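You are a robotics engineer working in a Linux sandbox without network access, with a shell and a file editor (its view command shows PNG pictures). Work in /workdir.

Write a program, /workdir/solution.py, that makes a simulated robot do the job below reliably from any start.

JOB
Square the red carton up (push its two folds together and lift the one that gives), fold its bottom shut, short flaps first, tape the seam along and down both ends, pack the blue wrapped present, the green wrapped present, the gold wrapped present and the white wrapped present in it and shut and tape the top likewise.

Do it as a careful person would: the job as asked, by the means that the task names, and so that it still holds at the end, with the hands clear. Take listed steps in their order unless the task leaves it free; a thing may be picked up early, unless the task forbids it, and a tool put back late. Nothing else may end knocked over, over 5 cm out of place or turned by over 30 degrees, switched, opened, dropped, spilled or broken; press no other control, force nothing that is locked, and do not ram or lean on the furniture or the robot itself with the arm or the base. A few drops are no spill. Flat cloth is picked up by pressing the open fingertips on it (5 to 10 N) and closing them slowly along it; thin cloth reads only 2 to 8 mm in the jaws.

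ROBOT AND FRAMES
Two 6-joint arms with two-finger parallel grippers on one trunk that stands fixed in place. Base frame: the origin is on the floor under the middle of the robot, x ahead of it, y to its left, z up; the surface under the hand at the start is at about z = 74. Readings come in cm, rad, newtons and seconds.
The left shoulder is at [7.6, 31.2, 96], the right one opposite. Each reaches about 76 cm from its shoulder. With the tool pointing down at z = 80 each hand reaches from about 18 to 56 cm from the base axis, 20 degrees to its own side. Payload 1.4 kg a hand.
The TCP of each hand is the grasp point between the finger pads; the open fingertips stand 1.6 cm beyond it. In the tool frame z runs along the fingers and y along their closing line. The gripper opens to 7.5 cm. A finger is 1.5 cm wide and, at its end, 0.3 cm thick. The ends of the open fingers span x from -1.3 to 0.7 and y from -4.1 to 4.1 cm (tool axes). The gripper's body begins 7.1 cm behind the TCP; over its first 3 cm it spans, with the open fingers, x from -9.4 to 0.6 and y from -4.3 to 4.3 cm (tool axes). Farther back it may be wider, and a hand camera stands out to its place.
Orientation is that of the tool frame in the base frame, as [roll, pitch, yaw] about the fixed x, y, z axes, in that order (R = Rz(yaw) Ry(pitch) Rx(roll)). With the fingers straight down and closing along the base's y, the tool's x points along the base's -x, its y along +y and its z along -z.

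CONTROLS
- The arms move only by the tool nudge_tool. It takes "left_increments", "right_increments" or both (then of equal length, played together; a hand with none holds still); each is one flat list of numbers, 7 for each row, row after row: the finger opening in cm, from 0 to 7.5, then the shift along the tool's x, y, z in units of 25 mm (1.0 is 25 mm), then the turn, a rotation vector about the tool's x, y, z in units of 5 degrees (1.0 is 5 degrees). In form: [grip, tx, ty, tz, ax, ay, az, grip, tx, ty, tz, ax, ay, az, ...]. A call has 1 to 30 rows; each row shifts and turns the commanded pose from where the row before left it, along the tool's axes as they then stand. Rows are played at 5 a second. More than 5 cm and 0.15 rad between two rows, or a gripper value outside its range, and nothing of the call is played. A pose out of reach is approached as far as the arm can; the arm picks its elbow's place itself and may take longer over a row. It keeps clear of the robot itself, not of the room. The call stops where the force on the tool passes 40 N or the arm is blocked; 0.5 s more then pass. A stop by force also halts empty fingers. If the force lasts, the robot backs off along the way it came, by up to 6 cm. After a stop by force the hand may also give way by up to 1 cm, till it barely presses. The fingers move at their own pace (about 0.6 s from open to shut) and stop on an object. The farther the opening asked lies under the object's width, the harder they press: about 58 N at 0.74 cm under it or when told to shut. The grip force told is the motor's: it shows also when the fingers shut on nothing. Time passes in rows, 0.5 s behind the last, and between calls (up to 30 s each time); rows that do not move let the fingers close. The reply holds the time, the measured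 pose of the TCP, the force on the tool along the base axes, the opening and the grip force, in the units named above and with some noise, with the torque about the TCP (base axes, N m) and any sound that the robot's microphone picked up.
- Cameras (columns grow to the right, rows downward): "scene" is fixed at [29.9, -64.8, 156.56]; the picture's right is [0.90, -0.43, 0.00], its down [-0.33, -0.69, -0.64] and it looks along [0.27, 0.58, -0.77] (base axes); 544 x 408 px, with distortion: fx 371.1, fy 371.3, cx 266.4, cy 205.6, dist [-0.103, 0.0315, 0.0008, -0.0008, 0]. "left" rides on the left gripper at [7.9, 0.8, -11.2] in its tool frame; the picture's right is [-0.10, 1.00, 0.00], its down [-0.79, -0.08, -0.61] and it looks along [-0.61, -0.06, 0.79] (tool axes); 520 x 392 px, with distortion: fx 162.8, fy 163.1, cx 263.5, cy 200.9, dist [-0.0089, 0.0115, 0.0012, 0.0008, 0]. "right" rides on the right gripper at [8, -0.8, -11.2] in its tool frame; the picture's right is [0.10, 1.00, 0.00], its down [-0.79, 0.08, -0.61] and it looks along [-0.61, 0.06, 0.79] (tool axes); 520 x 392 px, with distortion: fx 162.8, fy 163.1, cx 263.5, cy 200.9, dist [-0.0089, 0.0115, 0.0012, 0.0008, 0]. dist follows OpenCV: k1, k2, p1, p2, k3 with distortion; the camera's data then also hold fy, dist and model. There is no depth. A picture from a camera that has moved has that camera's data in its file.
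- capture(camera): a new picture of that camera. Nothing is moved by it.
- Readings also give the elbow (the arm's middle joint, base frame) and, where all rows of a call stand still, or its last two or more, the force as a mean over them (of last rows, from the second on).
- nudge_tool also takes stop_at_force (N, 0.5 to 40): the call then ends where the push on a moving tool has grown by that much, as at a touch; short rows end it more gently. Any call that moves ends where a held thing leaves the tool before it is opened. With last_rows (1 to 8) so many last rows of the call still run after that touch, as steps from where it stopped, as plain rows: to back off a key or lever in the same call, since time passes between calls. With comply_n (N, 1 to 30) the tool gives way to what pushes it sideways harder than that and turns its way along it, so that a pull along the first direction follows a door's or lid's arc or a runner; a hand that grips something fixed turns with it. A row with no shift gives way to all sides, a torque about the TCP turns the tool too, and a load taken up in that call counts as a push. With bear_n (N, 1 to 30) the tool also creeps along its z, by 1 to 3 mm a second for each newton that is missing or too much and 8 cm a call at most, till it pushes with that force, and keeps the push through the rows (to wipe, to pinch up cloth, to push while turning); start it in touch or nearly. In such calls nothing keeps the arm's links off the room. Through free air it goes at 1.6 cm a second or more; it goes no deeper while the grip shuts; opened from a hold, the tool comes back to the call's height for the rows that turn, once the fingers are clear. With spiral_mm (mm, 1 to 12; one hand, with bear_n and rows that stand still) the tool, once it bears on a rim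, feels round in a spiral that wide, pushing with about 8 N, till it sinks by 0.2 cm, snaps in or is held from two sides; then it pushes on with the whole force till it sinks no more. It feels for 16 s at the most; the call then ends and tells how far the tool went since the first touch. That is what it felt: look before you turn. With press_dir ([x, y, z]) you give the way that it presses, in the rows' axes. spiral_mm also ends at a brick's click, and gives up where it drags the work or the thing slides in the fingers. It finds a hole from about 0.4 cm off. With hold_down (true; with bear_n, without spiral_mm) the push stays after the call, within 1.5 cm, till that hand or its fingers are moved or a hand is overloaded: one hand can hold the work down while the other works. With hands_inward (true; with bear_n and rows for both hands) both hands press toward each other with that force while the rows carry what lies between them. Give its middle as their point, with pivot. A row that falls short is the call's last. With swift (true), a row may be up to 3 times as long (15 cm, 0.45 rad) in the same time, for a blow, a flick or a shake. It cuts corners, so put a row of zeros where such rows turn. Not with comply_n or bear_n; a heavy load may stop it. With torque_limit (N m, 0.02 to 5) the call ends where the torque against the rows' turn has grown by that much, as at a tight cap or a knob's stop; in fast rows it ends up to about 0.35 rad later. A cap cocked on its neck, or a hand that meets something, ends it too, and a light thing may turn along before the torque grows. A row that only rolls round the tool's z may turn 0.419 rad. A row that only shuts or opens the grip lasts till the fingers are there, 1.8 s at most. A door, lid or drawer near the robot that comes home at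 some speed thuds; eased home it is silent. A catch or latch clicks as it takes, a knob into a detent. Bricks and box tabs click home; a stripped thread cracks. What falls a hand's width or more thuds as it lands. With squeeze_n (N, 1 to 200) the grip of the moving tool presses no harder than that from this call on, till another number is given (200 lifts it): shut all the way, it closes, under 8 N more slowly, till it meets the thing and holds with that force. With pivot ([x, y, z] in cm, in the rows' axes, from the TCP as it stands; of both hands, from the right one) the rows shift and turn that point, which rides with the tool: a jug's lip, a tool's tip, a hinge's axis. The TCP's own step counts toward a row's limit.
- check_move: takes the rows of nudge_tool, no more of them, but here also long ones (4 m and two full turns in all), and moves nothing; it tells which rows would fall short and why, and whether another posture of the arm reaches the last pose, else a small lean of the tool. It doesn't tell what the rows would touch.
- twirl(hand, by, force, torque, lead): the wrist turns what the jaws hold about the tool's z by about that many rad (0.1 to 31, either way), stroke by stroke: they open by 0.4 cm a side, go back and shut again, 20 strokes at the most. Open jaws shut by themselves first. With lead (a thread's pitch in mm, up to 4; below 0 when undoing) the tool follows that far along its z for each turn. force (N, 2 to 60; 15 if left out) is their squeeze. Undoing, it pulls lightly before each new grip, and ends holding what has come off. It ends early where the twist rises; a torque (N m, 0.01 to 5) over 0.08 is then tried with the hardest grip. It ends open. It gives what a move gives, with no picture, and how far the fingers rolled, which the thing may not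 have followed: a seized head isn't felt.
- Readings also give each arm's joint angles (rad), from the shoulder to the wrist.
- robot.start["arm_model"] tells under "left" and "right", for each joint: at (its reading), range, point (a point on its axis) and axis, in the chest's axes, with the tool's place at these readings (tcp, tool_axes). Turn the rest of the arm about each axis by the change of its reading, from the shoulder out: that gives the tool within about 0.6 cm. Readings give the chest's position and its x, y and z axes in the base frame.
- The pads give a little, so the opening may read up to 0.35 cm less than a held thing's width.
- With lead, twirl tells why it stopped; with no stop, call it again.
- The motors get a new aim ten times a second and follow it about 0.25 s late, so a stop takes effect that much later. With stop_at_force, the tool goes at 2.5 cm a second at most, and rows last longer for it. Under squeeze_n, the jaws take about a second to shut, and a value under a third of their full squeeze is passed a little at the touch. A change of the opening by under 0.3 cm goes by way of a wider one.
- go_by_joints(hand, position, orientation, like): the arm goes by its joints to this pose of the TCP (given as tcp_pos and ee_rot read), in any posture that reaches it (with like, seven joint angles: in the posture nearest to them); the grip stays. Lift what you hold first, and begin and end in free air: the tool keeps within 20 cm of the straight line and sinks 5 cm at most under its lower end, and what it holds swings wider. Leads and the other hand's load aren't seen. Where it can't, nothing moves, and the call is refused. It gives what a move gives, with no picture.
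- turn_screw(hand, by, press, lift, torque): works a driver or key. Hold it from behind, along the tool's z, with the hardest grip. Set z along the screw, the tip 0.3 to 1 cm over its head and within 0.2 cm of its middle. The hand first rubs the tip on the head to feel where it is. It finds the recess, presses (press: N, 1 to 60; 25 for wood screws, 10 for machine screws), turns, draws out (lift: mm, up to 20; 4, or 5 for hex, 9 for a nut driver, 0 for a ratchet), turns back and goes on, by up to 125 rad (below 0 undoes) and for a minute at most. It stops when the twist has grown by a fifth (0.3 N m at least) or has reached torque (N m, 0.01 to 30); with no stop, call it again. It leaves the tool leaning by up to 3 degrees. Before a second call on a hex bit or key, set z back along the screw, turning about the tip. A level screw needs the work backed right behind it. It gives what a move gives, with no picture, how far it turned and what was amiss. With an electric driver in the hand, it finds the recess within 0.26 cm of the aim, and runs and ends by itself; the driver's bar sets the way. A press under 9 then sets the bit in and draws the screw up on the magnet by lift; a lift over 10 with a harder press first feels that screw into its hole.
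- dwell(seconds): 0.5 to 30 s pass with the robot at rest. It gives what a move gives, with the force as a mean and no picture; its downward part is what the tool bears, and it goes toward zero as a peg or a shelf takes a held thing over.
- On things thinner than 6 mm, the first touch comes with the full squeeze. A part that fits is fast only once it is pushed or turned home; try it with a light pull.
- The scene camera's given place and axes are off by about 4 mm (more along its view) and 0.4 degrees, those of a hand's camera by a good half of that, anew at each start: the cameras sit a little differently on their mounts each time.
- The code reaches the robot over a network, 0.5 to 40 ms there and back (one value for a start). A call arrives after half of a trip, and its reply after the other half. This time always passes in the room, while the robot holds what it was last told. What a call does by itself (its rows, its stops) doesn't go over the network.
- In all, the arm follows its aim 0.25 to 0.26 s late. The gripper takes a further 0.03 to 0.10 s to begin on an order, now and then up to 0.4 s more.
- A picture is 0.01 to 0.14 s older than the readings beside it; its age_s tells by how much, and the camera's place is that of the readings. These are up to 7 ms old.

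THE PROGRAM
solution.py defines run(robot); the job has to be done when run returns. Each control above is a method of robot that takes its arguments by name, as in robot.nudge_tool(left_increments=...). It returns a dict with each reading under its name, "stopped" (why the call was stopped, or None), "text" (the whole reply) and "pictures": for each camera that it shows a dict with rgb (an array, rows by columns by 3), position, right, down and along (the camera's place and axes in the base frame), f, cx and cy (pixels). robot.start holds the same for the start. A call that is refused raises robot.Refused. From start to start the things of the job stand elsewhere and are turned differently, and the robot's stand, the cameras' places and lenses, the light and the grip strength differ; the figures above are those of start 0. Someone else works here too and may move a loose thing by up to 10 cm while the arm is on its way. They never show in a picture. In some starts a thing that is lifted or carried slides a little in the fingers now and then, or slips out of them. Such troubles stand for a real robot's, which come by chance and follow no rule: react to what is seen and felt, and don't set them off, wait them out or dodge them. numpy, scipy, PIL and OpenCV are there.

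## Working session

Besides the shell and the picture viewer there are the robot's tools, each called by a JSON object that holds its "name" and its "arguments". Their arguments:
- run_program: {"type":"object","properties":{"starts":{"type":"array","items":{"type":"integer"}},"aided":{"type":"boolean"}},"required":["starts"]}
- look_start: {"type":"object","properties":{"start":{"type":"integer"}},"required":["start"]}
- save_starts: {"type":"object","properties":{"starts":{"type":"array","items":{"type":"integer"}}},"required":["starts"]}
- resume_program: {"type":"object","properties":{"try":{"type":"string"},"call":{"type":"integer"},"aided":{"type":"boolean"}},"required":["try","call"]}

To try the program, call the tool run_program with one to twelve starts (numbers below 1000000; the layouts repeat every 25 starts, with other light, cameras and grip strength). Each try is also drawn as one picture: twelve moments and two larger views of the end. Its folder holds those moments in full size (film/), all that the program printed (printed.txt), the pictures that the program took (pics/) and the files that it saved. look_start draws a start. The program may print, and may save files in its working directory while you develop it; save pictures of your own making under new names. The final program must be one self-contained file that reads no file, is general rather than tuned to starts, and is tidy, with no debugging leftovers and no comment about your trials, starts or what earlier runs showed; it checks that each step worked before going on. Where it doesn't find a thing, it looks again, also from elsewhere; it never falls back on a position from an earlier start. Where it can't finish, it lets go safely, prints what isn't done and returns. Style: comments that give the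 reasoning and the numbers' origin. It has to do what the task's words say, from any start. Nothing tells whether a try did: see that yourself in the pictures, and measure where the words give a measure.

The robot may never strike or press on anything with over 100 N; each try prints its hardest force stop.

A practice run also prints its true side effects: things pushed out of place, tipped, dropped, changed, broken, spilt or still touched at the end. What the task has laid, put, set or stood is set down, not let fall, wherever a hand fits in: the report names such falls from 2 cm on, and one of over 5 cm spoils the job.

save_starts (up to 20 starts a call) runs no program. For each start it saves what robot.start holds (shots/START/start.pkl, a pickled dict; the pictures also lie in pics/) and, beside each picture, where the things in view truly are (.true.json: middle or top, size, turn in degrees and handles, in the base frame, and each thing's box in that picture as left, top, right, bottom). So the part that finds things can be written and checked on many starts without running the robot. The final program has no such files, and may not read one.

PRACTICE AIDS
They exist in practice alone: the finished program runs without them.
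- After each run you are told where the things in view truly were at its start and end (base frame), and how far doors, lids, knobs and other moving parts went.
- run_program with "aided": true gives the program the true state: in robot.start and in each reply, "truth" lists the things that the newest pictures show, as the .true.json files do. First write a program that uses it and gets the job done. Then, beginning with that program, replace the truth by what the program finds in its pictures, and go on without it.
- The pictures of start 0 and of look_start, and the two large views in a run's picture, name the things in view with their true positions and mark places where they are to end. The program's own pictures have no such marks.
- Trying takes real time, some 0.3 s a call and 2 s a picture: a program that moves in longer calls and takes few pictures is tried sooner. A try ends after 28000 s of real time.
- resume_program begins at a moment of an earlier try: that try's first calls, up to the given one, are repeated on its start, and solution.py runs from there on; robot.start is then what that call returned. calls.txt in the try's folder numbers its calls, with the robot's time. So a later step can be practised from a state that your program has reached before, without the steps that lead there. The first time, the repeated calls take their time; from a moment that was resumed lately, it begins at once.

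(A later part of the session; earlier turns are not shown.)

```bash
cd /workdir; cat old/exp_tape.py; cat old/sq.py; cat old/turn.py; cat tools/dry.py
```

```text
RESUME=('036',176)
def pick(b,arm,G,poses,gap,ignore=(),cost=0,room=2.):
    g,s=b.choose(arm,G,poses,gap,ignore,cost,room); log('pick',arm.name,'%.2f'%s,g); return poses(g)
def carton(b,C,yaw,top): b.things['carton']=Box([*C[:2],(74+top)/2],yaw,[22.7,16.7,top-74])
def swivel(b,a,C0,y0,C1,y1):
    def poses(g):
        out=[]
        for t in [-1]+list(np.linspace(0,1,10))+[2]:
            y=mix(y0,y1,t); n=az(y); z=-Z*col(cos(g[1]))+az(y+90)*col(sin(g[1]))
            out.append((mix(C0,C1,t)-8.17*n+col(g[0])*az(y+90)+Z*(5.9+4*abs(t-np.clip(t,0,1))),frame(z,np.cross(n*col(g[2]),z))))
        return out
    G=grid((-6,-3,0,3,6),range(-50,51,10),(1,-1)); a.at=TIP
    P=pick(b,a,G,poses,5,('carton',),abs(G[:,0])*.005)
    b.travel(a,*P[0],5); a.move(*P[1],step=1); a.move(grip=0); note(b)
    b.move({a:P[2:-1]},1.5); a.move(grip=4); a.move(*P[-1],step=1.5); note(b)
class Flap:
    def __init__(s,hinge,out,M): s.hinge,s.out,s.M=hinge,out,M
    def axes(s,th): return Z*cos(th)-s.out*sin(th),s.out*cos(th)+Z*sin(th)
    def at(s,th,r,off=.5): d,n=s.axes(th); return s.hinge+r*d+off*n
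    def polar(s,x,off=.5):
        u,h=(s.hinge-x)@s.out,(x-s.hinge)[2]; r=np.hypot(u,h); return np.degrees(np.arctan2(u,h)+off/r),r
def fold(b,arm,flap,ths,r,R,down=1.,others=None):
    th0=flap.polar(arm.point())[0]
    for th in ths:
        for again in range(3):
            aims=[]
            for t in np.linspace(th0,th,3)[1:]:
                d,n=flap.axes(t); aims.append(Aim(flap.at(t,r(t)),R(t),None,(-n*flap.M/r(t)-d*down*cos(min(t,90)))*np.clip(t/15+.3,0,1)))
            b.move({arm:aims,**{a:[f(th)]*2 for a,f in (others or {}).items()}},.6)
            got,rr=flap.polar(arm.point()); M=-arm.pushing()@flap.axes(got)[1]*rr; log('      th %.0f got %.0f r %.1f M %.0f'%(th,got,rr,M))
            if th>=15: flap.M=np.clip(M+(th-got)*.3,15,60)
            th0=th
            if rr<r(th)-2.5: raise Trouble('slid')
            if got>th-8: break
        else: raise Trouble('flap')
def shut(b,C,yaw):
    A,B=b.right,b.left; s,l=az(yaw),az(yaw+90); A.at=B.at=TIP
    A.shift(9*Z); A.move(C-.8*l+5*Z+.1*s,aim(yaw+82,54),7.5); QUIET[0]=False
    x=C-.8*l+.1*s; A.move(x+3*Z); x=x-(A.point()-x)@s*s; A.move(x-.8*Z,force=-3*Z,step=.7)
    left=Flap(C+8.17*l-3.2*s,l,36); RB=lambda th:aim(yaw-45,mix(20,40,th/80)); r=lambda t:mix(6.8,5.6,(t-45)/45)
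    b.travel(B,left.at(-20,6.8),RB(0),0)
    fold(b,B,left,(0,15,30,45),r,RB,2.5,{A:lambda th:Aim(None,force=-3*Z+l*np.interp(th,[0,15,45],[0,3,2]))}); shot(b,'scene')
    A.shift(-9*A.R[:,2]+3*Z,step=1.5)
    fold(b,B,left,(65,88),r,RB); B.move(force=-12*Z)
    right=Flap(C-8.17*l+1*s,-l,36); RA=lambda th:aim(yaw+70,mix(20,32,th/80))
    A.move(right.at(-20,6.8)+5*Z,RA(0),0); A.shift(-5*Z)
    fold(b,A,right,(0,15,35,60,88),r,RA,2.5,{B:lambda th:Aim(None,force=-12*Z-l*np.interp(th,[0,15,45,80],[0,3,2,0]))})
    b.move({a:[Aim(None,force=-10*Z)] for a in (A,B)}); shot(b,'scene')
    x=B.aimed(); R0=B.R; R1=R0@rot(Z,15); R1=R1 if R1[2,1]<0 else R0@rot(Z,-15)
    B.move(x,R1,force=-8*Z,step=1)
    b.play({B:[(x-R1@(TIP+g/2*Y),R1,g,-8*Z) for g in np.linspace(.75,7.5,10)]}); B.at=TIP+3.75*Y
    B.move(x,R0,force=-8*Z,step=1); B.at=TIP; B.move(force=-18*Z,step=1)
    A.shift(-8*l+6*Z); shot(b,'left'); shot(b,'right'); shot(b,'scene')
GUNB=np.array([(-4,0,0,2),(0,0,0,2),(4,0,0,2),(12.4,2.45,0,5.7),(19,-1.5,0,2),(23.4,-3.3,0,1.25)])
def take(b,g,beta=30,uu=4):
    A=b.right; u=az(g['yaw']); H=np.array(g['handles'][0]); G=rot(Z,g['yaw']); b.things['gun']=Box(g['centre'],g['yaw'],g['size'])
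    R=frame(-Z*cos(beta)+u*sin(beta),-u); P=H+uu*u-.3*Z; A.at=O
    b.travel(A,P+8*Z-2*u,R,5.5); A.move(P,step=1); A.move(grip=0); del b.things['gun']
    p,Rm=A.pose(); Gt=Rm.T@G; o=Rm.T@(H-p); A.Gt=Gt
    A.at=o+Gt@[23.4,-3.3,0]; A.load=(4.4,o+Gt@[10,0,0]); A.held=np.c_[o+GUNB[:,:3]@Gt.T,GUNB[:,3]]; A.shift(10*Z)
def att(A,gam,head):
    f=az(head); u=f*cos(gam)-Z*sin(gam); v=f*sin(gam)+Z*cos(gam)
    return np.column_stack([u,v,np.cross(u,v)])@A.Gt.T
def peek(b,a,T,azs,els,ds):
    def poses(g):
        d=aim(g[0],g[1],g[3]); R=aim(g[0]+g[4],g[1],g[3])@rot(Y,12); return [(T-d[...,2]*col(g[2])-R@CAMERA+R@a.at,R)]
    P=pick(b,a,grid(azs,els,ds,(-40,0,40),(-45,-20,0,20,45)),poses,a.grip); b.travel(a,*P[0]); return shot(b,a.name)
def experiment(b):
    true_things(b); C,yaw=where(b); carton(b,C,yaw,93)
    A,B=b.right,b.left; s,l=az(yaw),az(yaw+90); B.at=TIP; F=rot(Z,yaw)
    st={'lat':0}
    def go(x,z,gam,fs,fz,step=.6):
        ok=A.move(C+F@[x,st['lat'],z],att(A,gam,yaw),None,fs*s+fz*Z,step); m=(A.point()-C)@F; st['lat']=np.clip(st['lat']-.6*m[1],-1.5,1.5)
        note(b,'aim %.1f %.1f g%.0f'%(x,z,gam),'at',f1(m),'F',f1(A.pushing()@F))
        if not ok: raise Trouble('stop')
        return m
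    m=(A.point()-C)@F
    x=C+6*l-2*s; b.travel(B,x+3*Z,aim(yaw-45,53),0); B.move(x+.3*Z,aim(yaw-45,56),force=-1*Z,step=1); B.move(force=-14*Z,step=1)
    h=m[2]
    for x in np.arange(-10,-15,-.5):
        m=go(x,h,42,0,-2.5)
        if m[2]<h-1.2: break
    w=-12; m=go(w,-1.5,42,2,-.5); w=m[0]; B.move(force=-14*Z-2.5*s,step=1)
    for f in (3.5,4,4.5,5,5.5): m=go(w,-1.7,42,f,-.5)
    for z in np.arange(-2.2,-6.5,-.5): m=go(w,z,42,5.5,-1); log(f1(np.degrees(inverse(-1,*A.command)[0]-inverse(-1,*A.pose())[0]),0))
    for g in (46,50,54,58,62,66):
        m=go(w,z,g,3,0)
        if 'snap' in b.state['text']: break
    go(m[0]-3,-4.5,g,0,0); go(m[0]-4,5,50,0,0); B.move(force=O,step=1); B.shift(5*Z+10*l); note(b)
    G=rot(Z,-3); x=np.array([45.5,-56,76.9])+G@[23.4,-3.3,0]; b.travel(A,x+6*Z,G@A.Gt.T); A.move(x,step=1); A.load=(0,O); A.shift(O); A.move(grip=5.5); A.held=np.zeros((0,4)); A.at=TIP; A.shift(8*Z)
    peek(b,B,C-11*s,range(-60,-5,5),(20,30,40),(18,20,24)); peek(b,A,C+11*s-3*Z,range(100,150,5),(0,10,20,30,40),(14,18,20)); shot(b,'scene')
def square(b,over):
    L,R=b.L,b.R; QUIET[0]=True
    tl,gl,tr,gr=40,0,40,.75
    b.shot('scene'); T=b.truth('red carton')
    c=np.array(T['centre'][:2]+[74]); e=az(T['yaw']); t=np.cross(Z,e)
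    F1=c-11*e-2*t; F2=c+27*e-2*t
    RL=frame(e*np.tan(np.radians(tl))-Z+0.15*t,-t); RR=frame(-e*np.tan(np.radians(tr))-Z+0.15*t,-t)
    L.at=TIP+[0,np.sign(RL[2,1])*-(gl/2+.3),0]; R.at=TIP+[0,np.sign(RR[2,1])*-(gr/2+.3),0]
    A=F1-.6*cs(tl)[0]*e; B=F2+(.6+gr)*cs(tr)[0]*e
    b.play({L:L.swing(A-1.2*e+3*Z,RL,gl),R:R.swing(B+1.2*e+3*Z,RR,gr)})
    b.play({L:L.line(A-1.2*e,F=-2*Z,step=.6),R:R.line(B+1.2*e,F=-2*Z,step=.6)})
    A[2]=L.point()[2]; B[2]=R.point()[2]
    for P,up in [(1,0),(7,0),(7,2.5),(10,2.5),(13,2.5),(16,2.5),(19,2.5),(22,2.5)]:
        ok=b.play({L:L.line(A,F=P*e-(3 if P>1 else 1)*Z,step=.5 if P>1 else .15),R:R.line(B+up*Z,F=-P*e-(0 if up else 1)*Z,step=.5 if P>1 else .15)})
        if b.truth('red carton left wall')['now']>8: break
    A=L.point(); A[2]=74; R.at=TIP; H=A+(22+.46)*e+.35*Z
    def arc(a,r=16): return H+r*(cs(a)[0]*e+cs(a)[1]*Z)
    off=R.point()-arc(11); log('P',P,'off',off@e,off[2])
    def st(a): log(b.n,a,'R e',f1(R.point()-R.aimed()),'F',f1([R.force()@e,R.force()[2]])); b.box()
    for a,P in [(20,9),(30,6),(45,4),(60,3),(70,3)]:
        b.play({L:L.line(A,F=P*e-2*Z,step=1),R:R.line(arc(a)+off*(1-a/140),F=-P*e,step=1)})
    st(70)
    zt=RR[:,2]; nest=1.0*zt
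    b.play({L:L.line(A,F=3*e-2*Z),R:R.line(arc(75)+nest,grip=3,F=3*zt,step=.4)}); st(75)
    R.move(arc(88)+nest,F=-2*e-5*Z,step=1); st(88)
    L.move(A-5*e+2*Z,step=1.5); L.by(-7*e+12*Z)
    for a in list(range(100,over,12))+[over]:
        R.move(arc(a)+nest,F=-1*e-4*Z,step=1); st(a)
    for a in list(range(over-15,90,-15))+[90]:
        R.move(arc(a)+nest-.5*zt,step=1); st(a)
    b.shot('scene')
    for a in (80,70):
        R.move(arc(a)+nest-2*zt,step=1); st(a)
    R.by(-6*zt); st('off'); b.dwell(10); b.box(); b.shot('scene')
def clamp_pose(side,C,Rb,hw,rho,al,sg):
    """Rb: frame with y = clamp axis (to the left); rho,al arrays"""
    inw=-side*Rb[:,1]; c,s=np.cos(np.radians(rho))[...,None],np.sin(np.radians(rho))[...,None]; rad=Rb[:,0]*c-Rb[:,2]*s; ca,sa=np.cos(np.radians(al))[...,None],np.sin(np.radians(al))[...,None]
    z=inw*ca+rad*sa; x=np.asarray(sg)[...,None]*(-rad*ca+inw*sa); R=np.stack([x,np.cross(z,x),z],-1); return C-inw*hw-z*1.6,R
def turn(b,C0,y0,C1,y1,hw,dr,top,gap=6,P=8,lowl=5):
    L,R=b.L,b.R; ts=np.linspace(0,1,13); C0=np.array(C0,float); C1=np.array(C1,float)
    def fr(t):
        u=np.clip((t-.15)/.7,0,1); C=C0+(C1-C0)*u; C[2]=np.interp(t,[0,.15,.5,.85,1],[C0[2],C0[2]+3,top,C1[2]+3,C1[2]])
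        return C,rv(Z*np.radians(y0+(y1-y0)*u))@rv(Y*np.radians(dr*u)),u
    G=np.array(list(itertools.product(range(-45,150,8),range(5,50,8),range(5,50,8),(1,-1))),float); G=G[(G[:,3]>0)|(G[:,1:3].max(1)<36)]; par={}
    for a,side in((L,1),(R,-1)):
        w=np.full(len(G),9.)
        for t in ts:
            C,Rb,u=fr(t); p,Rt=clamp_pose(side,C,Rb,hw,G[:,0],G[:,1]*(1-u)+G[:,2]*u,G[:,3]); q,m=aik(side,p,Rt)
            low=(np.einsum('nij,kj->nki',Rt,handpts(gap)[2:])+p[:,None])[...,2].min(1)-74
            w=np.minimum(w,np.minimum(m.min(1),(low-(lowl if side>0 else 1.5))/8+.1))
        par[a]=(side,G[w.argmax()]); log('clamp',a.h,'%.2f'%w.max(),G[w.argmax()]); a.at=TIP
    def at(a,t,out=0,F=0):
        side,g=par[a]; C,Rb,u=fr(t); p,Rt=clamp_pose(side,C,Rb,hw+out,g[0],g[1]*(1-u)+g[2]*u,g[3]); return p+Rt@TIP,Rt,-side*Rb[:,1]*F
    def seg(lst,step):
        paths={}
        for a in(L,R):
            path=None
            for k in lst: x,Rt,F=at(a,*k); path=a.line(x,Rt,gap,F=F,after=path,n=step)
            paths[a]=path
        return b.play(paths)
    b.play({a:a.swing(at(a,0,4)[0]+8*Z,at(a,0)[1],gap) for a in(L,R)})
    seg([(0,3)],5); seg([(0,.5,0)],5); seg([(0,.3,2)],6); seg([(0,.3,P)],4); b.box()
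    seg([(t,.3,P) for t in ts[1:7]],3); b.shot('scene'); b.box(); seg([(t,.3,P) for t in ts[7:-1]],3); b.box(); seg([(1,.3,P)],8); b.box()
    seg([(1,.3,0)],4); seg([(1,3)],4); b.box()
#!/usr/bin/env python3
"""dry.py : plays solution.py on ideal arms, with the world frozen"""
import sys,os,pickle,numpy as np,runpy,glob,time
sys.path.insert(0,'/workdir/tools'); from off import Rotation as Rot
os.makedirs('/tmp/dry',exist_ok=True); os.chdir('/tmp/dry')
M=runpy.run_path('/workdir/solution.py'); run,n=M['RESUME']
if run:
    rec=pickle.load(open(glob.glob('/workdir/runs/%s*/rec.pkl'%run)[0],'rb')); x=[x for x in rec if x['n']==n][0]
    tr={}
    for y in rec:
        if y['n']<=n: tr.update({t['name']+str(t.get('size')):t for t in y.get('truth',[])})
else:
    import json; k=sys.argv[1]; x=pickle.load(open('/workdir/shots/%s/start.pkl'%k,'rb')); tr={}
    for f in glob.glob('/workdir/shots/%s/pics/*.true.json'%k): tr.update({t['name']+str(t.get('size')):t for t in json.load(open(f))['things']})
class Fake:
    Refused=RuntimeError
    def __init__(s):
        s.start={k:v for k,v in x.items() if k not in('arms','what','n')}; s.start['truth']=list(tr.values()); s.r=dict(s.start,text='',stopped=None); s.t=0
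        s.cmd={h:(x['arms'][h].get('cmd') or x['arms'][h]['command']) if run else (np.array(x[h+'_tcp_pos']),Rot.from_euler('xyz',x[h+'_ee_rot']).as_matrix()) for h in ('left','right')}
    def capture(s,camera): return dict(s.r,pictures={camera:{}})
    def dwell(s,seconds): return s.r
    def nudge_tool(s,**k):
        s.r=dict(s.r)
        for h in s.cmd:
            if h+'_increments' not in k: continue
            p,R=s.cmd[h]
            for row in np.reshape(k[h+'_increments'],(-1,7)): p=p+R@row[1:4]*2.5; R=R@Rot.from_rotvec(row[4:]*np.radians(5)).as_matrix()
            s.cmd[h]=(p,R); p,R=getattr(s.bot,h).p,getattr(s.bot,h).R; s.r.update({h+'_tcp_pos':p,h+'_ee_rot':Rot.from_matrix(R).as_euler('xyz'),h+'_finger_gap':row[0]})
        s.t+=.5+.2*len(list(k.values())[0])/7
        return s.r
try: f=Fake(); t0=time.time(); M['run'](f); print('dry ok sim %.0f cpu %.1f'%(f.t,time.time()-t0))
except Exception as e:
    import traceback; print(''.join('  line %d %s\n'%(f.lineno,f.line[:140]) for f in traceback.extract_tb(e.__traceback__) if f.filename.endswith('solution.py') and f.name not in('play','row','move','shift','run')),repr(e)); sys.exit(1)
```

```bash
cd /workdir; for r in 026 028 030; do echo "#### $r"; sed -n '/^RESUME/,$p' runs/${r}_*/solution.py; done; echo '#### 036'; sed -n '/^def experiment/,$p' runs/036*/solution.py; echo '#### 035';  sed -n '/^def experiment/,$p' runs/035*/solution.py; echo '### 034';  sed -n '/^def experiment/,$p' runs/034*/solution.py
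```

```text
#### 026
RESUME=('023',53)
def pick(b,arm,G,poses,gap,ignore=(),cost=0,room=2.):
    g,s=b.choose(arm,G,poses,gap,ignore,cost,room); log('pick',arm.name,'%.2f'%s,g); return poses(g)
def carton(b,C,yaw,top): b.things['carton']=Box([*C[:2],(74+top)/2],yaw,[22.7,16.7,top-74])
def swivel(b,a,C0,y0,C1,y1):
    def poses(g):
        out=[]
        for t in [-1]+list(np.linspace(0,1,10))+[2]:
            y=mix(y0,y1,t); n=az(y); z=-Z*col(cos(g[1]))+az(y+90)*col(sin(g[1]))
            out.append((mix(C0,C1,t)-8.17*n+col(g[0])*az(y+90)+Z*(5.9+4*abs(t-np.clip(t,0,1))),frame(z,np.cross(n*col(g[2]),z))))
        return out
    G=grid((-6,-3,0,3,6),range(-50,51,10),(1,-1)); a.at=TIP
    P=pick(b,a,G,poses,5,('carton',),abs(G[:,0])*.005)
    b.travel(a,*P[0],5); a.move(*P[1],step=1); a.move(grip=0); note(b)
    b.move({a:P[2:-1]},1.5); a.move(grip=4); a.move(*P[-1],step=1.5); note(b)
class Flap:
    def __init__(s,hinge,out,M): s.hinge,s.out,s.M=hinge,out,M
    def axes(s,th): return Z*cos(th)-s.out*sin(th),s.out*cos(th)+Z*sin(th)
    def at(s,th,r,off=.5): d,n=s.axes(th); return s.hinge+r*d+off*n
    def polar(s,x,off=.5):
        u,h=(s.hinge-x)@s.out,(x-s.hinge)[2]; r=np.hypot(u,h); return np.degrees(np.arctan2(u,h)+off/r),r
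def fold(b,arm,flap,ths,r,R,down=1.,others=None):
    th0=flap.polar(arm.point())[0]
    for th in ths:
        for again in range(3):
            aims=[]
            for t in np.linspace(th0,th,3)[1:]:
                d,n=flap.axes(t); aims.append(Aim(flap.at(t,r(t)),R(t),None,(-n*flap.M/r(t)-d*down*cos(min(t,90)))*np.clip(t/15+.3,0,1)))
            b.move({arm:aims,**{a:[f(th)]*2 for a,f in (others or {}).items()}},.6)
            got,rr=flap.polar(arm.point()); M=-arm.pushing()@flap.axes(got)[1]*rr; log('      th %.0f got %.0f r %.1f M %.0f'%(th,got,rr,M))
            if th>=15: flap.M=np.clip(M+(th-got)*.3,15,60)
            th0=th
            if got>th-8: break
        else: raise Trouble('flap')
def shut(b,C,yaw):
    A,B=b.right,b.left; s,l=az(yaw),az(yaw+90)
    A.at=TIP-3.9*Y; B.at=TIP
    far=Flap(C+11.17*s-.35*Z,s,28); RA=lambda th:aim(yaw+mix(72,80,th/80),mix(32,52,th/80)); RB=lambda th:aim(yaw,mix(15,25,th/80))
    b.travel(A,far.at(-20,6.8)+5*Z,RA(0),7.5); b.travel(B,C-14.5*s+.5*Z,RB(0),7.5); b.move({A:[Aim(far.at(-20,6.8))],B:[Aim(C-11.7*s+.5*Z)]},1); QUIET[0]=False
    stop=lambda th:Aim(C-11.7*s+.5*Z,force=s*np.interp(th,[0,15,45,80],[0,4.5,3.5,0]))
    fold(b,A,far,(0,15,35,55,75,96),lambda t:mix(6.8,4.6,(t-45)/50),RA,0,{B:stop})
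    near=Flap(C-11.17*s-.35*Z,-s,26); B.move(near.at(-20,6.8),step=1.5)
    fold(b,B,near,(0,15,35,55,75,98),lambda t:mix(6.8,5.2,(t-45)/50),RB)
    shot(b,'scene')
    A.at=TIP; A.move(C-.8*l-1.3*Z,force=-3.6*Z,step=.5)
    A.move(force=-7*Z,step=.5)
    B.shift(-5*s+4*Z,step=1.5)
    left=Flap(C+8.17*l-3.2*s,l,36); RB=lambda th:aim(yaw-45,mix(20,40,th/80)); r=lambda t:mix(6.8,5.6,(t-45)/45)
    B.move(C-18*s+14*l+7*Z,RB(0),0); B.move(left.at(-20,6.8))
    fold(b,B,left,(0,15,30,45),r,RB,2.5,{A:lambda th:Aim(None,force=-7*Z+l*np.interp(th,[0,15,45],[0,3,2]))}); shot(b,'scene')
    A.shift(-9*A.R[:,2]+3*Z,step=1.5)
    fold(b,B,left,(65,88),r,RB); B.move(force=-12*Z)
    right=Flap(C-8.17*l+1*s,-l,36); RA=lambda th:aim(yaw+70,mix(20,32,th/80))
    A.move(right.at(-20,6.8)+5*Z,RA(0),0); A.shift(-5*Z)
    fold(b,A,right,(0,15,35,60,88),r,RA,2.5,{B:lambda th:Aim(None,force=-12*Z-l*np.interp(th,[0,15,45,80],[0,3,2,0]))})
    b.move({a:[Aim(None,force=-10*Z)] for a in (A,B)}); shot(b,'scene')
    x=B.aimed(); R0=B.R; R1=R0@rot(Z,15); R1=R1 if R1[2,1]<0 else R0@rot(Z,-15)
    B.move(x,R1,force=-8*Z,step=1)
    b.play({B:[(x-R1@(TIP+g/2*Y),R1,g,-8*Z) for g in np.linspace(.75,7.5,10)]}); B.at=TIP+3.75*Y
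    B.move(x,R0,force=-8*Z,step=1); B.at=TIP; B.move(force=-18*Z,step=1)
    A.shift(-8*l+6*Z); shot(b,'left'); shot(b,'right'); shot(b,'scene')
def experiment(b):
    L,R=b.left,b.right; true_things(b); C,yaw=where(b); carton(b,C,yaw,100.3)
    shut(b,C,yaw)
#### 028
RESUME=('027',102)
def pick(b,arm,G,poses,gap,ignore=(),cost=0,room=2.):
    g,s=b.choose(arm,G,poses,gap,ignore,cost,room); log('pick',arm.name,'%.2f'%s,g); return poses(g)
def carton(b,C,yaw,top): b.things['carton']=Box([*C[:2],(74+top)/2],yaw,[22.7,16.7,top-74])
def swivel(b,a,C0,y0,C1,y1):
    def poses(g):
        out=[]
        for t in [-1]+list(np.linspace(0,1,10))+[2]:
            y=mix(y0,y1,t); n=az(y); z=-Z*col(cos(g[1]))+az(y+90)*col(sin(g[1]))
            out.append((mix(C0,C1,t)-8.17*n+col(g[0])*az(y+90)+Z*(5.9+4*abs(t-np.clip(t,0,1))),frame(z,np.cross(n*col(g[2]),z))))
        return out
    G=grid((-6,-3,0,3,6),range(-50,51,10),(1,-1)); a.at=TIP
    P=pick(b,a,G,poses,5,('carton',),abs(G[:,0])*.005)
    b.travel(a,*P[0],5); a.move(*P[1],step=1); a.move(grip=0); note(b)
    b.move({a:P[2:-1]},1.5); a.move(grip=4); a.move(*P[-1],step=1.5); note(b)
class Flap:
    def __init__(s,hinge,out,M): s.hinge,s.out,s.M=hinge,out,M
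    def axes(s,th): return Z*cos(th)-s.out*sin(th),s.out*cos(th)+Z*sin(th)
    def at(s,th,r,off=.5): d,n=s.axes(th); return s.hinge+r*d+off*n
    def polar(s,x,off=.5):
        u,h=(s.hinge-x)@s.out,(x-s.hinge)[2]; r=np.hypot(u,h); return np.degrees(np.arctan2(u,h)+off/r),r
def fold(b,arm,flap,ths,r,R,down=1.,others=None):
    th0=flap.polar(arm.point())[0]
    for th in ths:
        for again in range(3):
            aims=[]
            for t in np.linspace(th0,th,3)[1:]:
                d,n=flap.axes(t); aims.append(Aim(flap.at(t,r(t)),R(t),None,(-n*flap.M/r(t)-d*down*cos(min(t,90)))*np.clip(t/15+.3,0,1)))
            b.move({arm:aims,**{a:[f(th)]*2 for a,f in (others or {}).items()}},.6)
            got,rr=flap.polar(arm.point()); M=-arm.pushing()@flap.axes(got)[1]*rr; log('      th %.0f got %.0f r %.1f M %.0f'%(th,got,rr,M))
            if th>=15: flap.M=np.clip(M+(th-got)*.3,15,60)
            th0=th
            if rr<r(th)-2.5: raise Trouble('slid')
            if got>th-8: break
        else: raise Trouble('flap')
def shut(b,C,yaw):
    A,B=b.right,b.left; s,l=az(yaw),az(yaw+90); A.at=B.at=TIP
    A.shift(9*Z); A.move(C-.8*l+5*Z+.1*s,aim(yaw+82,54),7.5); QUIET[0]=False
    x=C-.8*l+.1*s; A.move(x+3*Z); x=x-(A.point()-x)@s*s; A.move(x-.8*Z,force=-3*Z,step=.7)
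    left=Flap(C+8.17*l-3.2*s,l,36); RB=lambda th:aim(yaw-45,mix(20,40,th/80)); r=lambda t:mix(6.8,5.6,(t-45)/45)
    b.travel(B,left.at(-20,6.8),RB(0),0)
    fold(b,B,left,(0,15,30,45),r,RB,2.5,{A:lambda th:Aim(None,force=-3*Z+l*np.interp(th,[0,15,45],[0,3,2]))}); shot(b,'scene')
    A.shift(-9*A.R[:,2]+3*Z,step=1.5)
    fold(b,B,left,(65,88),r,RB); B.move(force=-12*Z)
    right=Flap(C-8.17*l+1*s,-l,36); RA=lambda th:aim(yaw+70,mix(20,32,th/80))
    A.move(right.at(-20,6.8)+5*Z,RA(0),0); A.shift(-5*Z)
    fold(b,A,right,(0,15,35,60,88),r,RA,2.5,{B:lambda th:Aim(None,force=-12*Z-l*np.interp(th,[0,15,45,80],[0,3,2,0]))})
    b.move({a:[Aim(None,force=-10*Z)] for a in (A,B)}); shot(b,'scene')
    x=B.aimed(); R0=B.R; R1=R0@rot(Z,15); R1=R1 if R1[2,1]<0 else R0@rot(Z,-15)
    B.move(x,R1,force=-8*Z,step=1)
    b.play({B:[(x-R1@(TIP+g/2*Y),R1,g,-8*Z) for g in np.linspace(.75,7.5,10)]}); B.at=TIP+3.75*Y
    B.move(x,R0,force=-8*Z,step=1); B.at=TIP; B.move(force=-18*Z,step=1)
    A.shift(-8*l+6*Z); shot(b,'left'); shot(b,'right'); shot(b,'scene')
def experiment(b):
    true_things(b); C,yaw=where(b); carton(b,C,yaw,100.3); shut(b,C,yaw)
#### 030
RESUME=('028',106)
def pick(b,arm,G,poses,gap,ignore=(),cost=0,room=2.):
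    g,s=b.choose(arm,G,poses,gap,ignore,cost,room); log('pick',arm.name,'%.2f'%s,g); return poses(g)
def carton(b,C,yaw,top): b.things['carton']=Box([*C[:2],(74+top)/2],yaw,[22.7,16.7,top-74])
def swivel(b,a,C0,y0,C1,y1):
    def poses(g):
        out=[]
        for t in [-1]+list(np.linspace(0,1,10))+[2]:
            y=mix(y0,y1,t); n=az(y); z=-Z*col(cos(g[1]))+az(y+90)*col(sin(g[1]))
            out.append((mix(C0,C1,t)-8.17*n+col(g[0])*az(y+90)+Z*(5.9+4*abs(t-np.clip(t,0,1))),frame(z,np.cross(n*col(g[2]),z))))
        return out
    G=grid((-6,-3,0,3,6),range(-50,51,10),(1,-1)); a.at=TIP
    P=pick(b,a,G,poses,5,('carton',),abs(G[:,0])*.005)
    b.travel(a,*P[0],5); a.move(*P[1],step=1); a.move(grip=0); note(b)
    b.move({a:P[2:-1]},1.5); a.move(grip=4); a.move(*P[-1],step=1.5); note(b)
class Flap:
    def __init__(s,hinge,out,M): s.hinge,s.out,s.M=hinge,out,M
    def axes(s,th): return Z*cos(th)-s.out*sin(th),s.out*cos(th)+Z*sin(th)
    def at(s,th,r,off=.5): d,n=s.axes(th); return s.hinge+r*d+off*n
    def polar(s,x,off=.5):
        u,h=(s.hinge-x)@s.out,(x-s.hinge)[2]; r=np.hypot(u,h); return np.degrees(np.arctan2(u,h)+off/r),r
def fold(b,arm,flap,ths,r,R,down=1.,others=None):
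    th0=flap.polar(arm.point())[0]
    for th in ths:
        for again in range(3):
            aims=[]
            for t in np.linspace(th0,th,3)[1:]:
                d,n=flap.axes(t); aims.append(Aim(flap.at(t,r(t)),R(t),None,(-n*flap.M/r(t)-d*down*cos(min(t,90)))*np.clip(t/15+.3,0,1)))
            b.move({arm:aims,**{a:[f(th)]*2 for a,f in (others or {}).items()}},.6)
            got,rr=flap.polar(arm.point()); M=-arm.pushing()@flap.axes(got)[1]*rr; log('      th %.0f got %.0f r %.1f M %.0f'%(th,got,rr,M))
            if th>=15: flap.M=np.clip(M+(th-got)*.3,15,60)
            th0=th
            if rr<r(th)-2.5: raise Trouble('slid')
            if got>th-8: break
        else: raise Trouble('flap')
def shut(b,C,yaw):
    A,B=b.right,b.left; s,l=az(yaw),az(yaw+90); A.at=B.at=TIP
    A.shift(9*Z); A.move(C-.8*l+5*Z+.1*s,aim(yaw+82,54),7.5); QUIET[0]=False
    x=C-.8*l+.1*s; A.move(x+3*Z); x=x-(A.point()-x)@s*s; A.move(x-.8*Z,force=-3*Z,step=.7)
    left=Flap(C+8.17*l-3.2*s,l,36); RB=lambda th:aim(yaw-45,mix(20,40,th/80)); r=lambda t:mix(6.8,5.6,(t-45)/45)
    b.travel(B,left.at(-20,6.8),RB(0),0)
    fold(b,B,left,(0,15,30,45),r,RB,2.5,{A:lambda th:Aim(None,force=-3*Z+l*np.interp(th,[0,15,45],[0,3,2]))}); shot(b,'scene')
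    A.shift(-9*A.R[:,2]+3*Z,step=1.5)
    fold(b,B,left,(65,88),r,RB); B.move(force=-12*Z)
    right=Flap(C-8.17*l+1*s,-l,36); RA=lambda th:aim(yaw+70,mix(20,32,th/80))
    A.move(right.at(-20,6.8)+5*Z,RA(0),0); A.shift(-5*Z)
    fold(b,A,right,(0,15,35,60,88),r,RA,2.5,{B:lambda th:Aim(None,force=-12*Z-l*np.interp(th,[0,15,45,80],[0,3,2,0]))})
    b.move({a:[Aim(None,force=-10*Z)] for a in (A,B)}); shot(b,'scene')
    x=B.aimed(); R0=B.R; R1=R0@rot(Z,15); R1=R1 if R1[2,1]<0 else R0@rot(Z,-15)
    B.move(x,R1,force=-8*Z,step=1)
    b.play({B:[(x-R1@(TIP+g/2*Y),R1,g,-8*Z) for g in np.linspace(.75,7.5,10)]}); B.at=TIP+3.75*Y
    B.move(x,R0,force=-8*Z,step=1); B.at=TIP; B.move(force=-18*Z,step=1)
    A.shift(-8*l+6*Z); shot(b,'left'); shot(b,'right'); shot(b,'scene')
def experiment(b):
    true_things(b); C,yaw=where(b); carton(b,C,yaw,100.3)
    A,B=b.right,b.left; s,l=az(yaw),az(yaw+90); A.at=B.at=TIP
    def pinch(ph,out=0): Q=rot(s,ph); return C+8.17*l+Q@(6*Z)-(8.6+out)*s,Q@aim(yaw,12)
    b.travel(B,*pinch(0,5),4); QUIET[0]=False; B.move(*pinch(0),step=1); B.move(grip=0); B.move(force=-4*Z)
    b.move({B:[Aim(*pinch(p),None,-6*Z) for p in (10,20)]},1); b.move({B:[Aim(*pinch(p),None,-6*Z) for p in (30,40)]},1); shot(b,'scene')
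    A.shift(-7*A.R[:,2]+5*Z,step=1.5)
    b.move({B:[Aim(*pinch(p),None,-6*Z) for p in (50,60)]},1)
    right=Flap(C-8.17*l+1*s,-l,36); RA=lambda th:aim(yaw+70,mix(20,32,th/80)); r=lambda t:mix(6.8,5.6,(t-45)/45)
    A.move(right.at(-20,6.8)+5*Z,RA(0),0); A.shift(-5*Z)
    fold(b,A,right,(0,15,35,60,88),r,RA,1,{B:lambda th:Aim(None,force=-6*Z-l*np.interp(th,[0,15,45,80],[0,5,4,0]))})
    A.move(force=-12*Z); shot(b,'scene'); B.move(grip=2); B.move(*pinch(55,5),step=1); shot(b,'scene')
    C,yaw=where(b); s,l=az(yaw),az(yaw+90)
    left=Flap(C+8.17*l-3.2*s,l,36); RB=lambda th:aim(yaw-45,42); B.at=TIP+3.9*Y
    B.shift(9*Z,grip=7.5); B.move(left.at(15,6.4)+3*Z,RB(0)); B.move(left.at(20,6.4))
    fold(b,B,left,(45,65,88),lambda t:mix(6.4,5.4,(t-45)/45),RB,1,{A:lambda th:Aim(None,force=-12*Z+l*np.interp(th,[45,80],[3,0]))})
    B.at=TIP; B.move(force=-18*Z,step=1); A.shift(-8*l+6*Z); shot(b,'left'); shot(b,'right'); shot(b,'scene')
#### 036
def experiment(b):
    true_things(b); C,yaw=where(b); carton(b,C,yaw,93)
    A,B=b.right,b.left; s,l=az(yaw),az(yaw+90); B.at=TIP; F=rot(Z,yaw)
    st={'lat':0}
    def go(x,z,gam,fs,fz,step=.6):
        ok=A.move(C+F@[x,st['lat'],z],att(A,gam,yaw),None,fs*s+fz*Z,step); m=(A.point()-C)@F; st['lat']=np.clip(st['lat']-.6*m[1],-1.5,1.5)
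        note(b,'aim %.1f %.1f g%.0f'%(x,z,gam),'at',f1(m),'F',f1(A.pushing()@F))
        if not ok: raise Trouble('stop')
        return m
    m=(A.point()-C)@F
    for x in (3,0,-3,-6,-9): m=go(x,m[2],np.interp(x,[-9,6],[45,60]),-.7,-6,1)
    x=C+5.5*l+1*s; b.travel(B,x+3*Z,aim(yaw-50,44),0); B.move(x+.3*Z,force=-1*Z,step=1); B.move(force=-11*Z,step=1); shot(b,'left')
    h=m[2]
    for x in np.arange(-10,-15,-.5):
        m=go(x,h,42,0,-2.5)
        if m[2]<h-1.2: break
    m=go(m[0],m[2],42,2,0); m=go(m[0],m[2],42,3,0)
    for z in (-2,-3.3,-4.5): m=go(m[0],z,42,3,-.7)
    shot(b,'left')
    for g in (46,50,54,58,62,66):
        m=go(m[0],-4.5,g,3,0)
        if 'snap' in b.state['text']: break
    go(m[0]-3,-4.5,g,0,0); go(m[0]-4,5,50,0,0); B.move(force=O,step=1); B.shift(5*Z+10*l); note(b)
    b.travel(A,np.array([55,-45,90]),att(A,50,-30))
    peek(b,B,C-11*s,range(-60,-5,5),(20,30,40),(18,20,24)); peek(b,B,C+8*s,range(-130,-90,5),(20,30,40),(18,20,24)); shot(b,'scene')
#### 035
def experiment(b):
    true_things(b); C,yaw=where(b); carton(b,C,yaw,98)
    A,B=b.right,b.left; s,l=az(yaw),az(yaw+90); B.at=TIP
    x=C-6*s; b.travel(B,x+7*Z,aim(yaw-30,46),7.5); QUIET[0]=False
    B.move(x+3.5*Z,aim(yaw-30,50),force=-1*Z,step=1); B.move(x+2*Z,force=-6*Z,step=.7); B.move(x+.6*Z,aim(yaw-30,53),grip=5,force=-12*Z,step=.7);B.move(x+.3*Z,force=-16*Z,step=.7); shot(b,'left'); QUIET[0]=True
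    C,yaw=where(b); s,l=az(yaw),az(yaw+90); F=rot(Z,yaw); del b.things['carton']; carton(b,C,yaw,93)
    b.travel(A,C+14.5*s+3*Z,att(A,62,yaw)); A.move(C+14.5*s-4*Z,att(A,72,yaw),step=1.5); note(b,'ready'); shot(b,'scene')
    st={'lat':0}
    def go(x,z,gam,fs,fz,step=.6):
        ok=A.move(C+F@[x,st['lat'],z],att(A,gam,yaw),None,fs*s+fz*Z,step); m=(A.point()-C)@F; st['lat']=np.clip(st['lat']-.6*m[1],-1.5,1.5)
        note(b,'aim %.1f %.1f g%.0f'%(x,z,gam),'at',f1(m),'F',f1(A.pushing()@F))
        if not ok: raise Trouble('stop')
        return m
    m=go(13,-4,72,0,0); m=go(12,-4,72,-1,0); m=go(m[0],-4,72,-3,0); m=go(m[0],-4,72,-3,0); w=m[0]
    for z in (-2.5,-1): m=go(w,z,63-2*z,-3,0)
    for z in np.arange(-.4,3.5,.4):
        m=go(w,z,62,-2,0)
        if m[0]<w-1: break
    m=go(m[0],m[2],60,0,-3); m=go(m[0],m[2],60,0,-6)
    for x in (9,7.5,6): m=go(x,m[2],60,-.5,-6)
    shot(b,'left'); B.move(force=O,step=1); note(b,'released'); B.shift(3*Z+3*l,step=1); note(b); B.shift(10*l+2*Z); shot(b,'left')
### 034
def experiment(b):
    true_things(b); C,yaw=where(b); carton(b,C,yaw,98)
    A,B=b.right,b.left; s,l=az(yaw),az(yaw+90); A.at=B.at=TIP
    B.move(force=-8*Z,step=1); b.robot.dwell(seconds=2)
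    b.move({A:[Aim(A.aimed()+5*Z-7*l)],B:[Aim(B.aimed()+7*Z+2*l)]},1); note(b); shot(b,'scene'); true_things(b)
    C,yaw=where(b); carton(b,C,yaw,98); s,l=az(yaw),az(yaw+90); log('C',C,yaw)
    take(b,truth(b,'blue tape gun')[0]); note(b,'gun')
    R=aim(yaw-25,60); x=C-5*s; b.travel(B,x+7*Z,R,7.5); QUIET[0]=False
    B.move(x+2.5*Z,force=-1*Z,step=1); B.move(x+1.5*Z,force=-6*Z,step=.7); B.move(x+.6*Z,grip=5,force=-12*Z,step=.7);B.move(x+.3*Z,force=-17*Z,step=.7); shot(b,'left'); QUIET[0]=True
    C,yaw=where(b); s,l=az(yaw),az(yaw+90); F=rot(Z,yaw); del b.things['carton']; carton(b,C,yaw,93)
    b.travel(A,C+14.5*s+3*Z,att(A,62,yaw)); A.move(C+14.5*s-4*Z,att(A,72,yaw),step=1.5); note(b,'ready'); shot(b,'scene')
    st={'lat':0}
    def go(x,z,gam,fs,fz,step=.6):
        ok=A.move(C+F@[x,st['lat'],z],att(A,gam,yaw),None,fs*s+fz*Z,step); m=(A.point()-C)@F; st['lat']=np.clip(st['lat']-.6*m[1],-1.5,1.5)
        note(b,'aim %.1f %.1f g%.0f'%(x,z,gam),'at',f1(m),'F',f1(A.pushing()@F))
        if not ok: raise Trouble('stop')
        return m
    m=go(13,-4,72,0,0); m=go(12,-4,72,-1,0); m=go(m[0],-4,72,-3,0); m=go(m[0],-4,72,-3,0); w=m[0]
    for z in (-2.5,-1): m=go(w,z,72,-3,0)
    for z in np.arange(-.4,3.5,.4):
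        m=go(w,z,70,-2,0)
        if m[0]<w-1: break
    m=go(m[0],m[2],66,0,-3); m=go(m[0],m[2],64,0,-6)
    for x in (9,7.5,6): m=go(x,m[2],64,-.5,-6)
    shot(b,'left'); B.move(force=O,step=1); note(b,'released'); B.shift(3*Z+3*l,step=1); note(b); B.shift(10*l+2*Z); shot(b,'left')
```

```bash
cd /workdir; ls runs | tail -8; ls runs/041_start5/pics; cat tools/sheet.py; cat tools/lay.py; tools/sheet.py view/a.jpg 3 1 runs/041_start5/pics/*.png
```

```text
036_start21
037_start21
038_start21
039_start21
040_start21
041_start12
041_start23
041_start5
000_left.json
000_left.png
000_right.json
000_right.png
000_scene.json
000_scene.png
002_scene.json
002_scene.png
003_left.json
003_left.png
004_right.json
004_right.png
006_scene.json
006_scene.png
007_left.json
007_left.png
008_right.json
008_right.png
010_scene.json
010_scene.png
#!/usr/bin/env python3
"""sheet.py out cols scale files..."""
import sys,cv2,numpy as np,os
out,cols,sc=sys.argv[1],int(sys.argv[2]),float(sys.argv[3]); ims=[]
for f in sys.argv[4:]:
    crop=None
    if '@' in f: f,c=f.split('@'); crop=[int(x) for x in c.split(',')]
    im=cv2.imread(f)
    if 'right' in f or 'left' in f:
        if os.environ.get('FLIP'): im=im[::-1,::-1].copy()
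    if crop: im=im[crop[1]:crop[3],crop[0]:crop[2]]
    im=cv2.resize(im,None,fx=sc,fy=sc,interpolation=cv2.INTER_CUBIC if sc>1 else cv2.INTER_AREA)
    cv2.putText(im,os.path.basename(f)[:-4],(3,14),0,0.5,(0,255,0),1); ims.append(im)
H=max(i.shape[0] for i in ims);W=max(i.shape[1] for i in ims)
ims=[cv2.copyMakeBorder(i,0,H-i.shape[0],0,W-i.shape[1],0) for i in ims]
while len(ims)%cols: ims.append(ims[0]*0)
cv2.imwrite(out,np.vstack([np.hstack(ims[i:i+cols]) for i in range(0,len(ims),cols)]),[1,92])
import sys; sys.path.insert(0,'/workdir/tools')
from cam import *; import glob
S=3.2; x0,x1,y0,y1=10,90,-72,38; ims=[]
def px(p): return (int((y1-p[1])*S),int((x1-p[0])*S))
def rect(im,c,yaw,a0,a1,b0,b1,col):
    e=np.array([np.cos(np.radians(yaw)),np.sin(np.radians(yaw))]); t=np.array([-e[1],e[0]]); c=np.array(c[:2])
    cv2.polylines(im,[np.array([px(c+a*e+b*t) for a,b in((a0,b0),(a1,b0),(a1,b1),(a0,b1))])],True,col,1)
for s in range(25):
    c=load('shots/%d/pics/000_scene'%s); im=ortho(c,74,x0,x1,y0,y1,S,0); T={}
    for f in glob.glob('shots/%d/pics/*.true.json'%s):
        for t in json.load(open(f))['things']: T[t['name']+str(t.get('size'))]=t
    for t in T.values():
        if t['name']=='red carton': rect(im,t['centre'],t['yaw'],-11,27,-13.2,13.2,(255,255,255))
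        elif t['name']=='wrapped present': a,b=t['size'][:2]; rect(im,t['centre'],t['yaw'],-a/2,a/2,-b/2,b/2,(0,255,0))
        elif 'gun' in t['name']: rect(im,t['handles'][0],t['yaw'],-6,25,-4.5,8,(255,255,0))
        elif 'leaflet' in t['name']: a,b=t['size'][:2]; rect(im,t['centre'],t['yaw'],-a/2,a/2,-b/2,b/2,(255,0,255))
    cv2.circle(im,px((45,-20)),3,(0,255,255),-1); cv2.circle(im,px((42,0)),3,(255,0,0),-1)
    cv2.putText(im,str(s),(3,16),0,.6,(0,255,255),2); ims.append(im)
cv2.imwrite('view/a.jpg',np.vstack([np.hstack(ims[i:i+5]) for i in range(0,25,5)]),[1,92])
```

View /workdir/view/a.jpg

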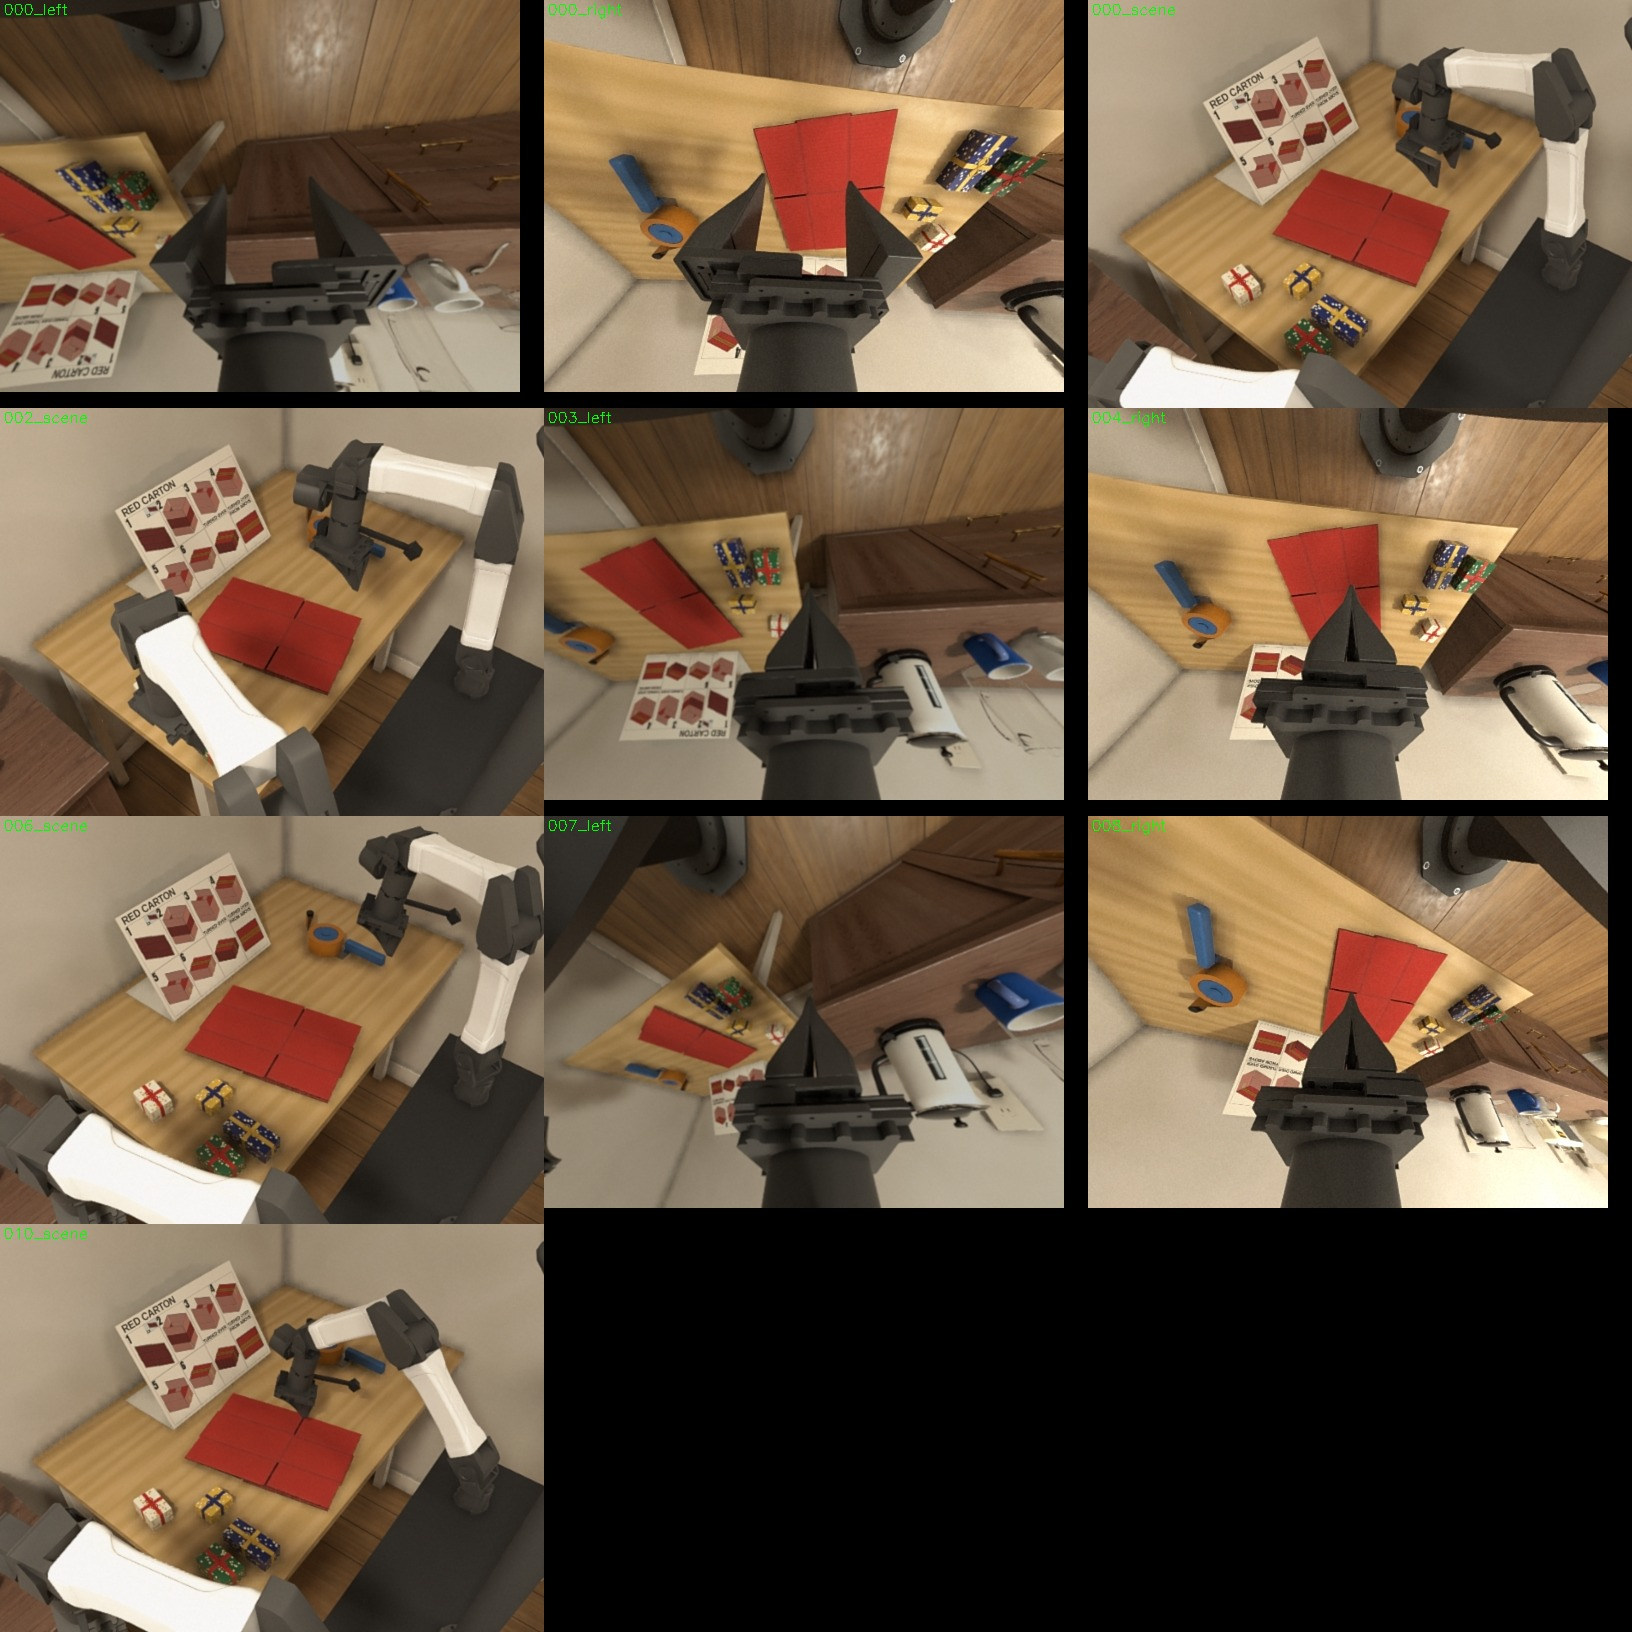

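```bash
cd /workdir; python3 tools/lay.py
```

```text
(no output)
```

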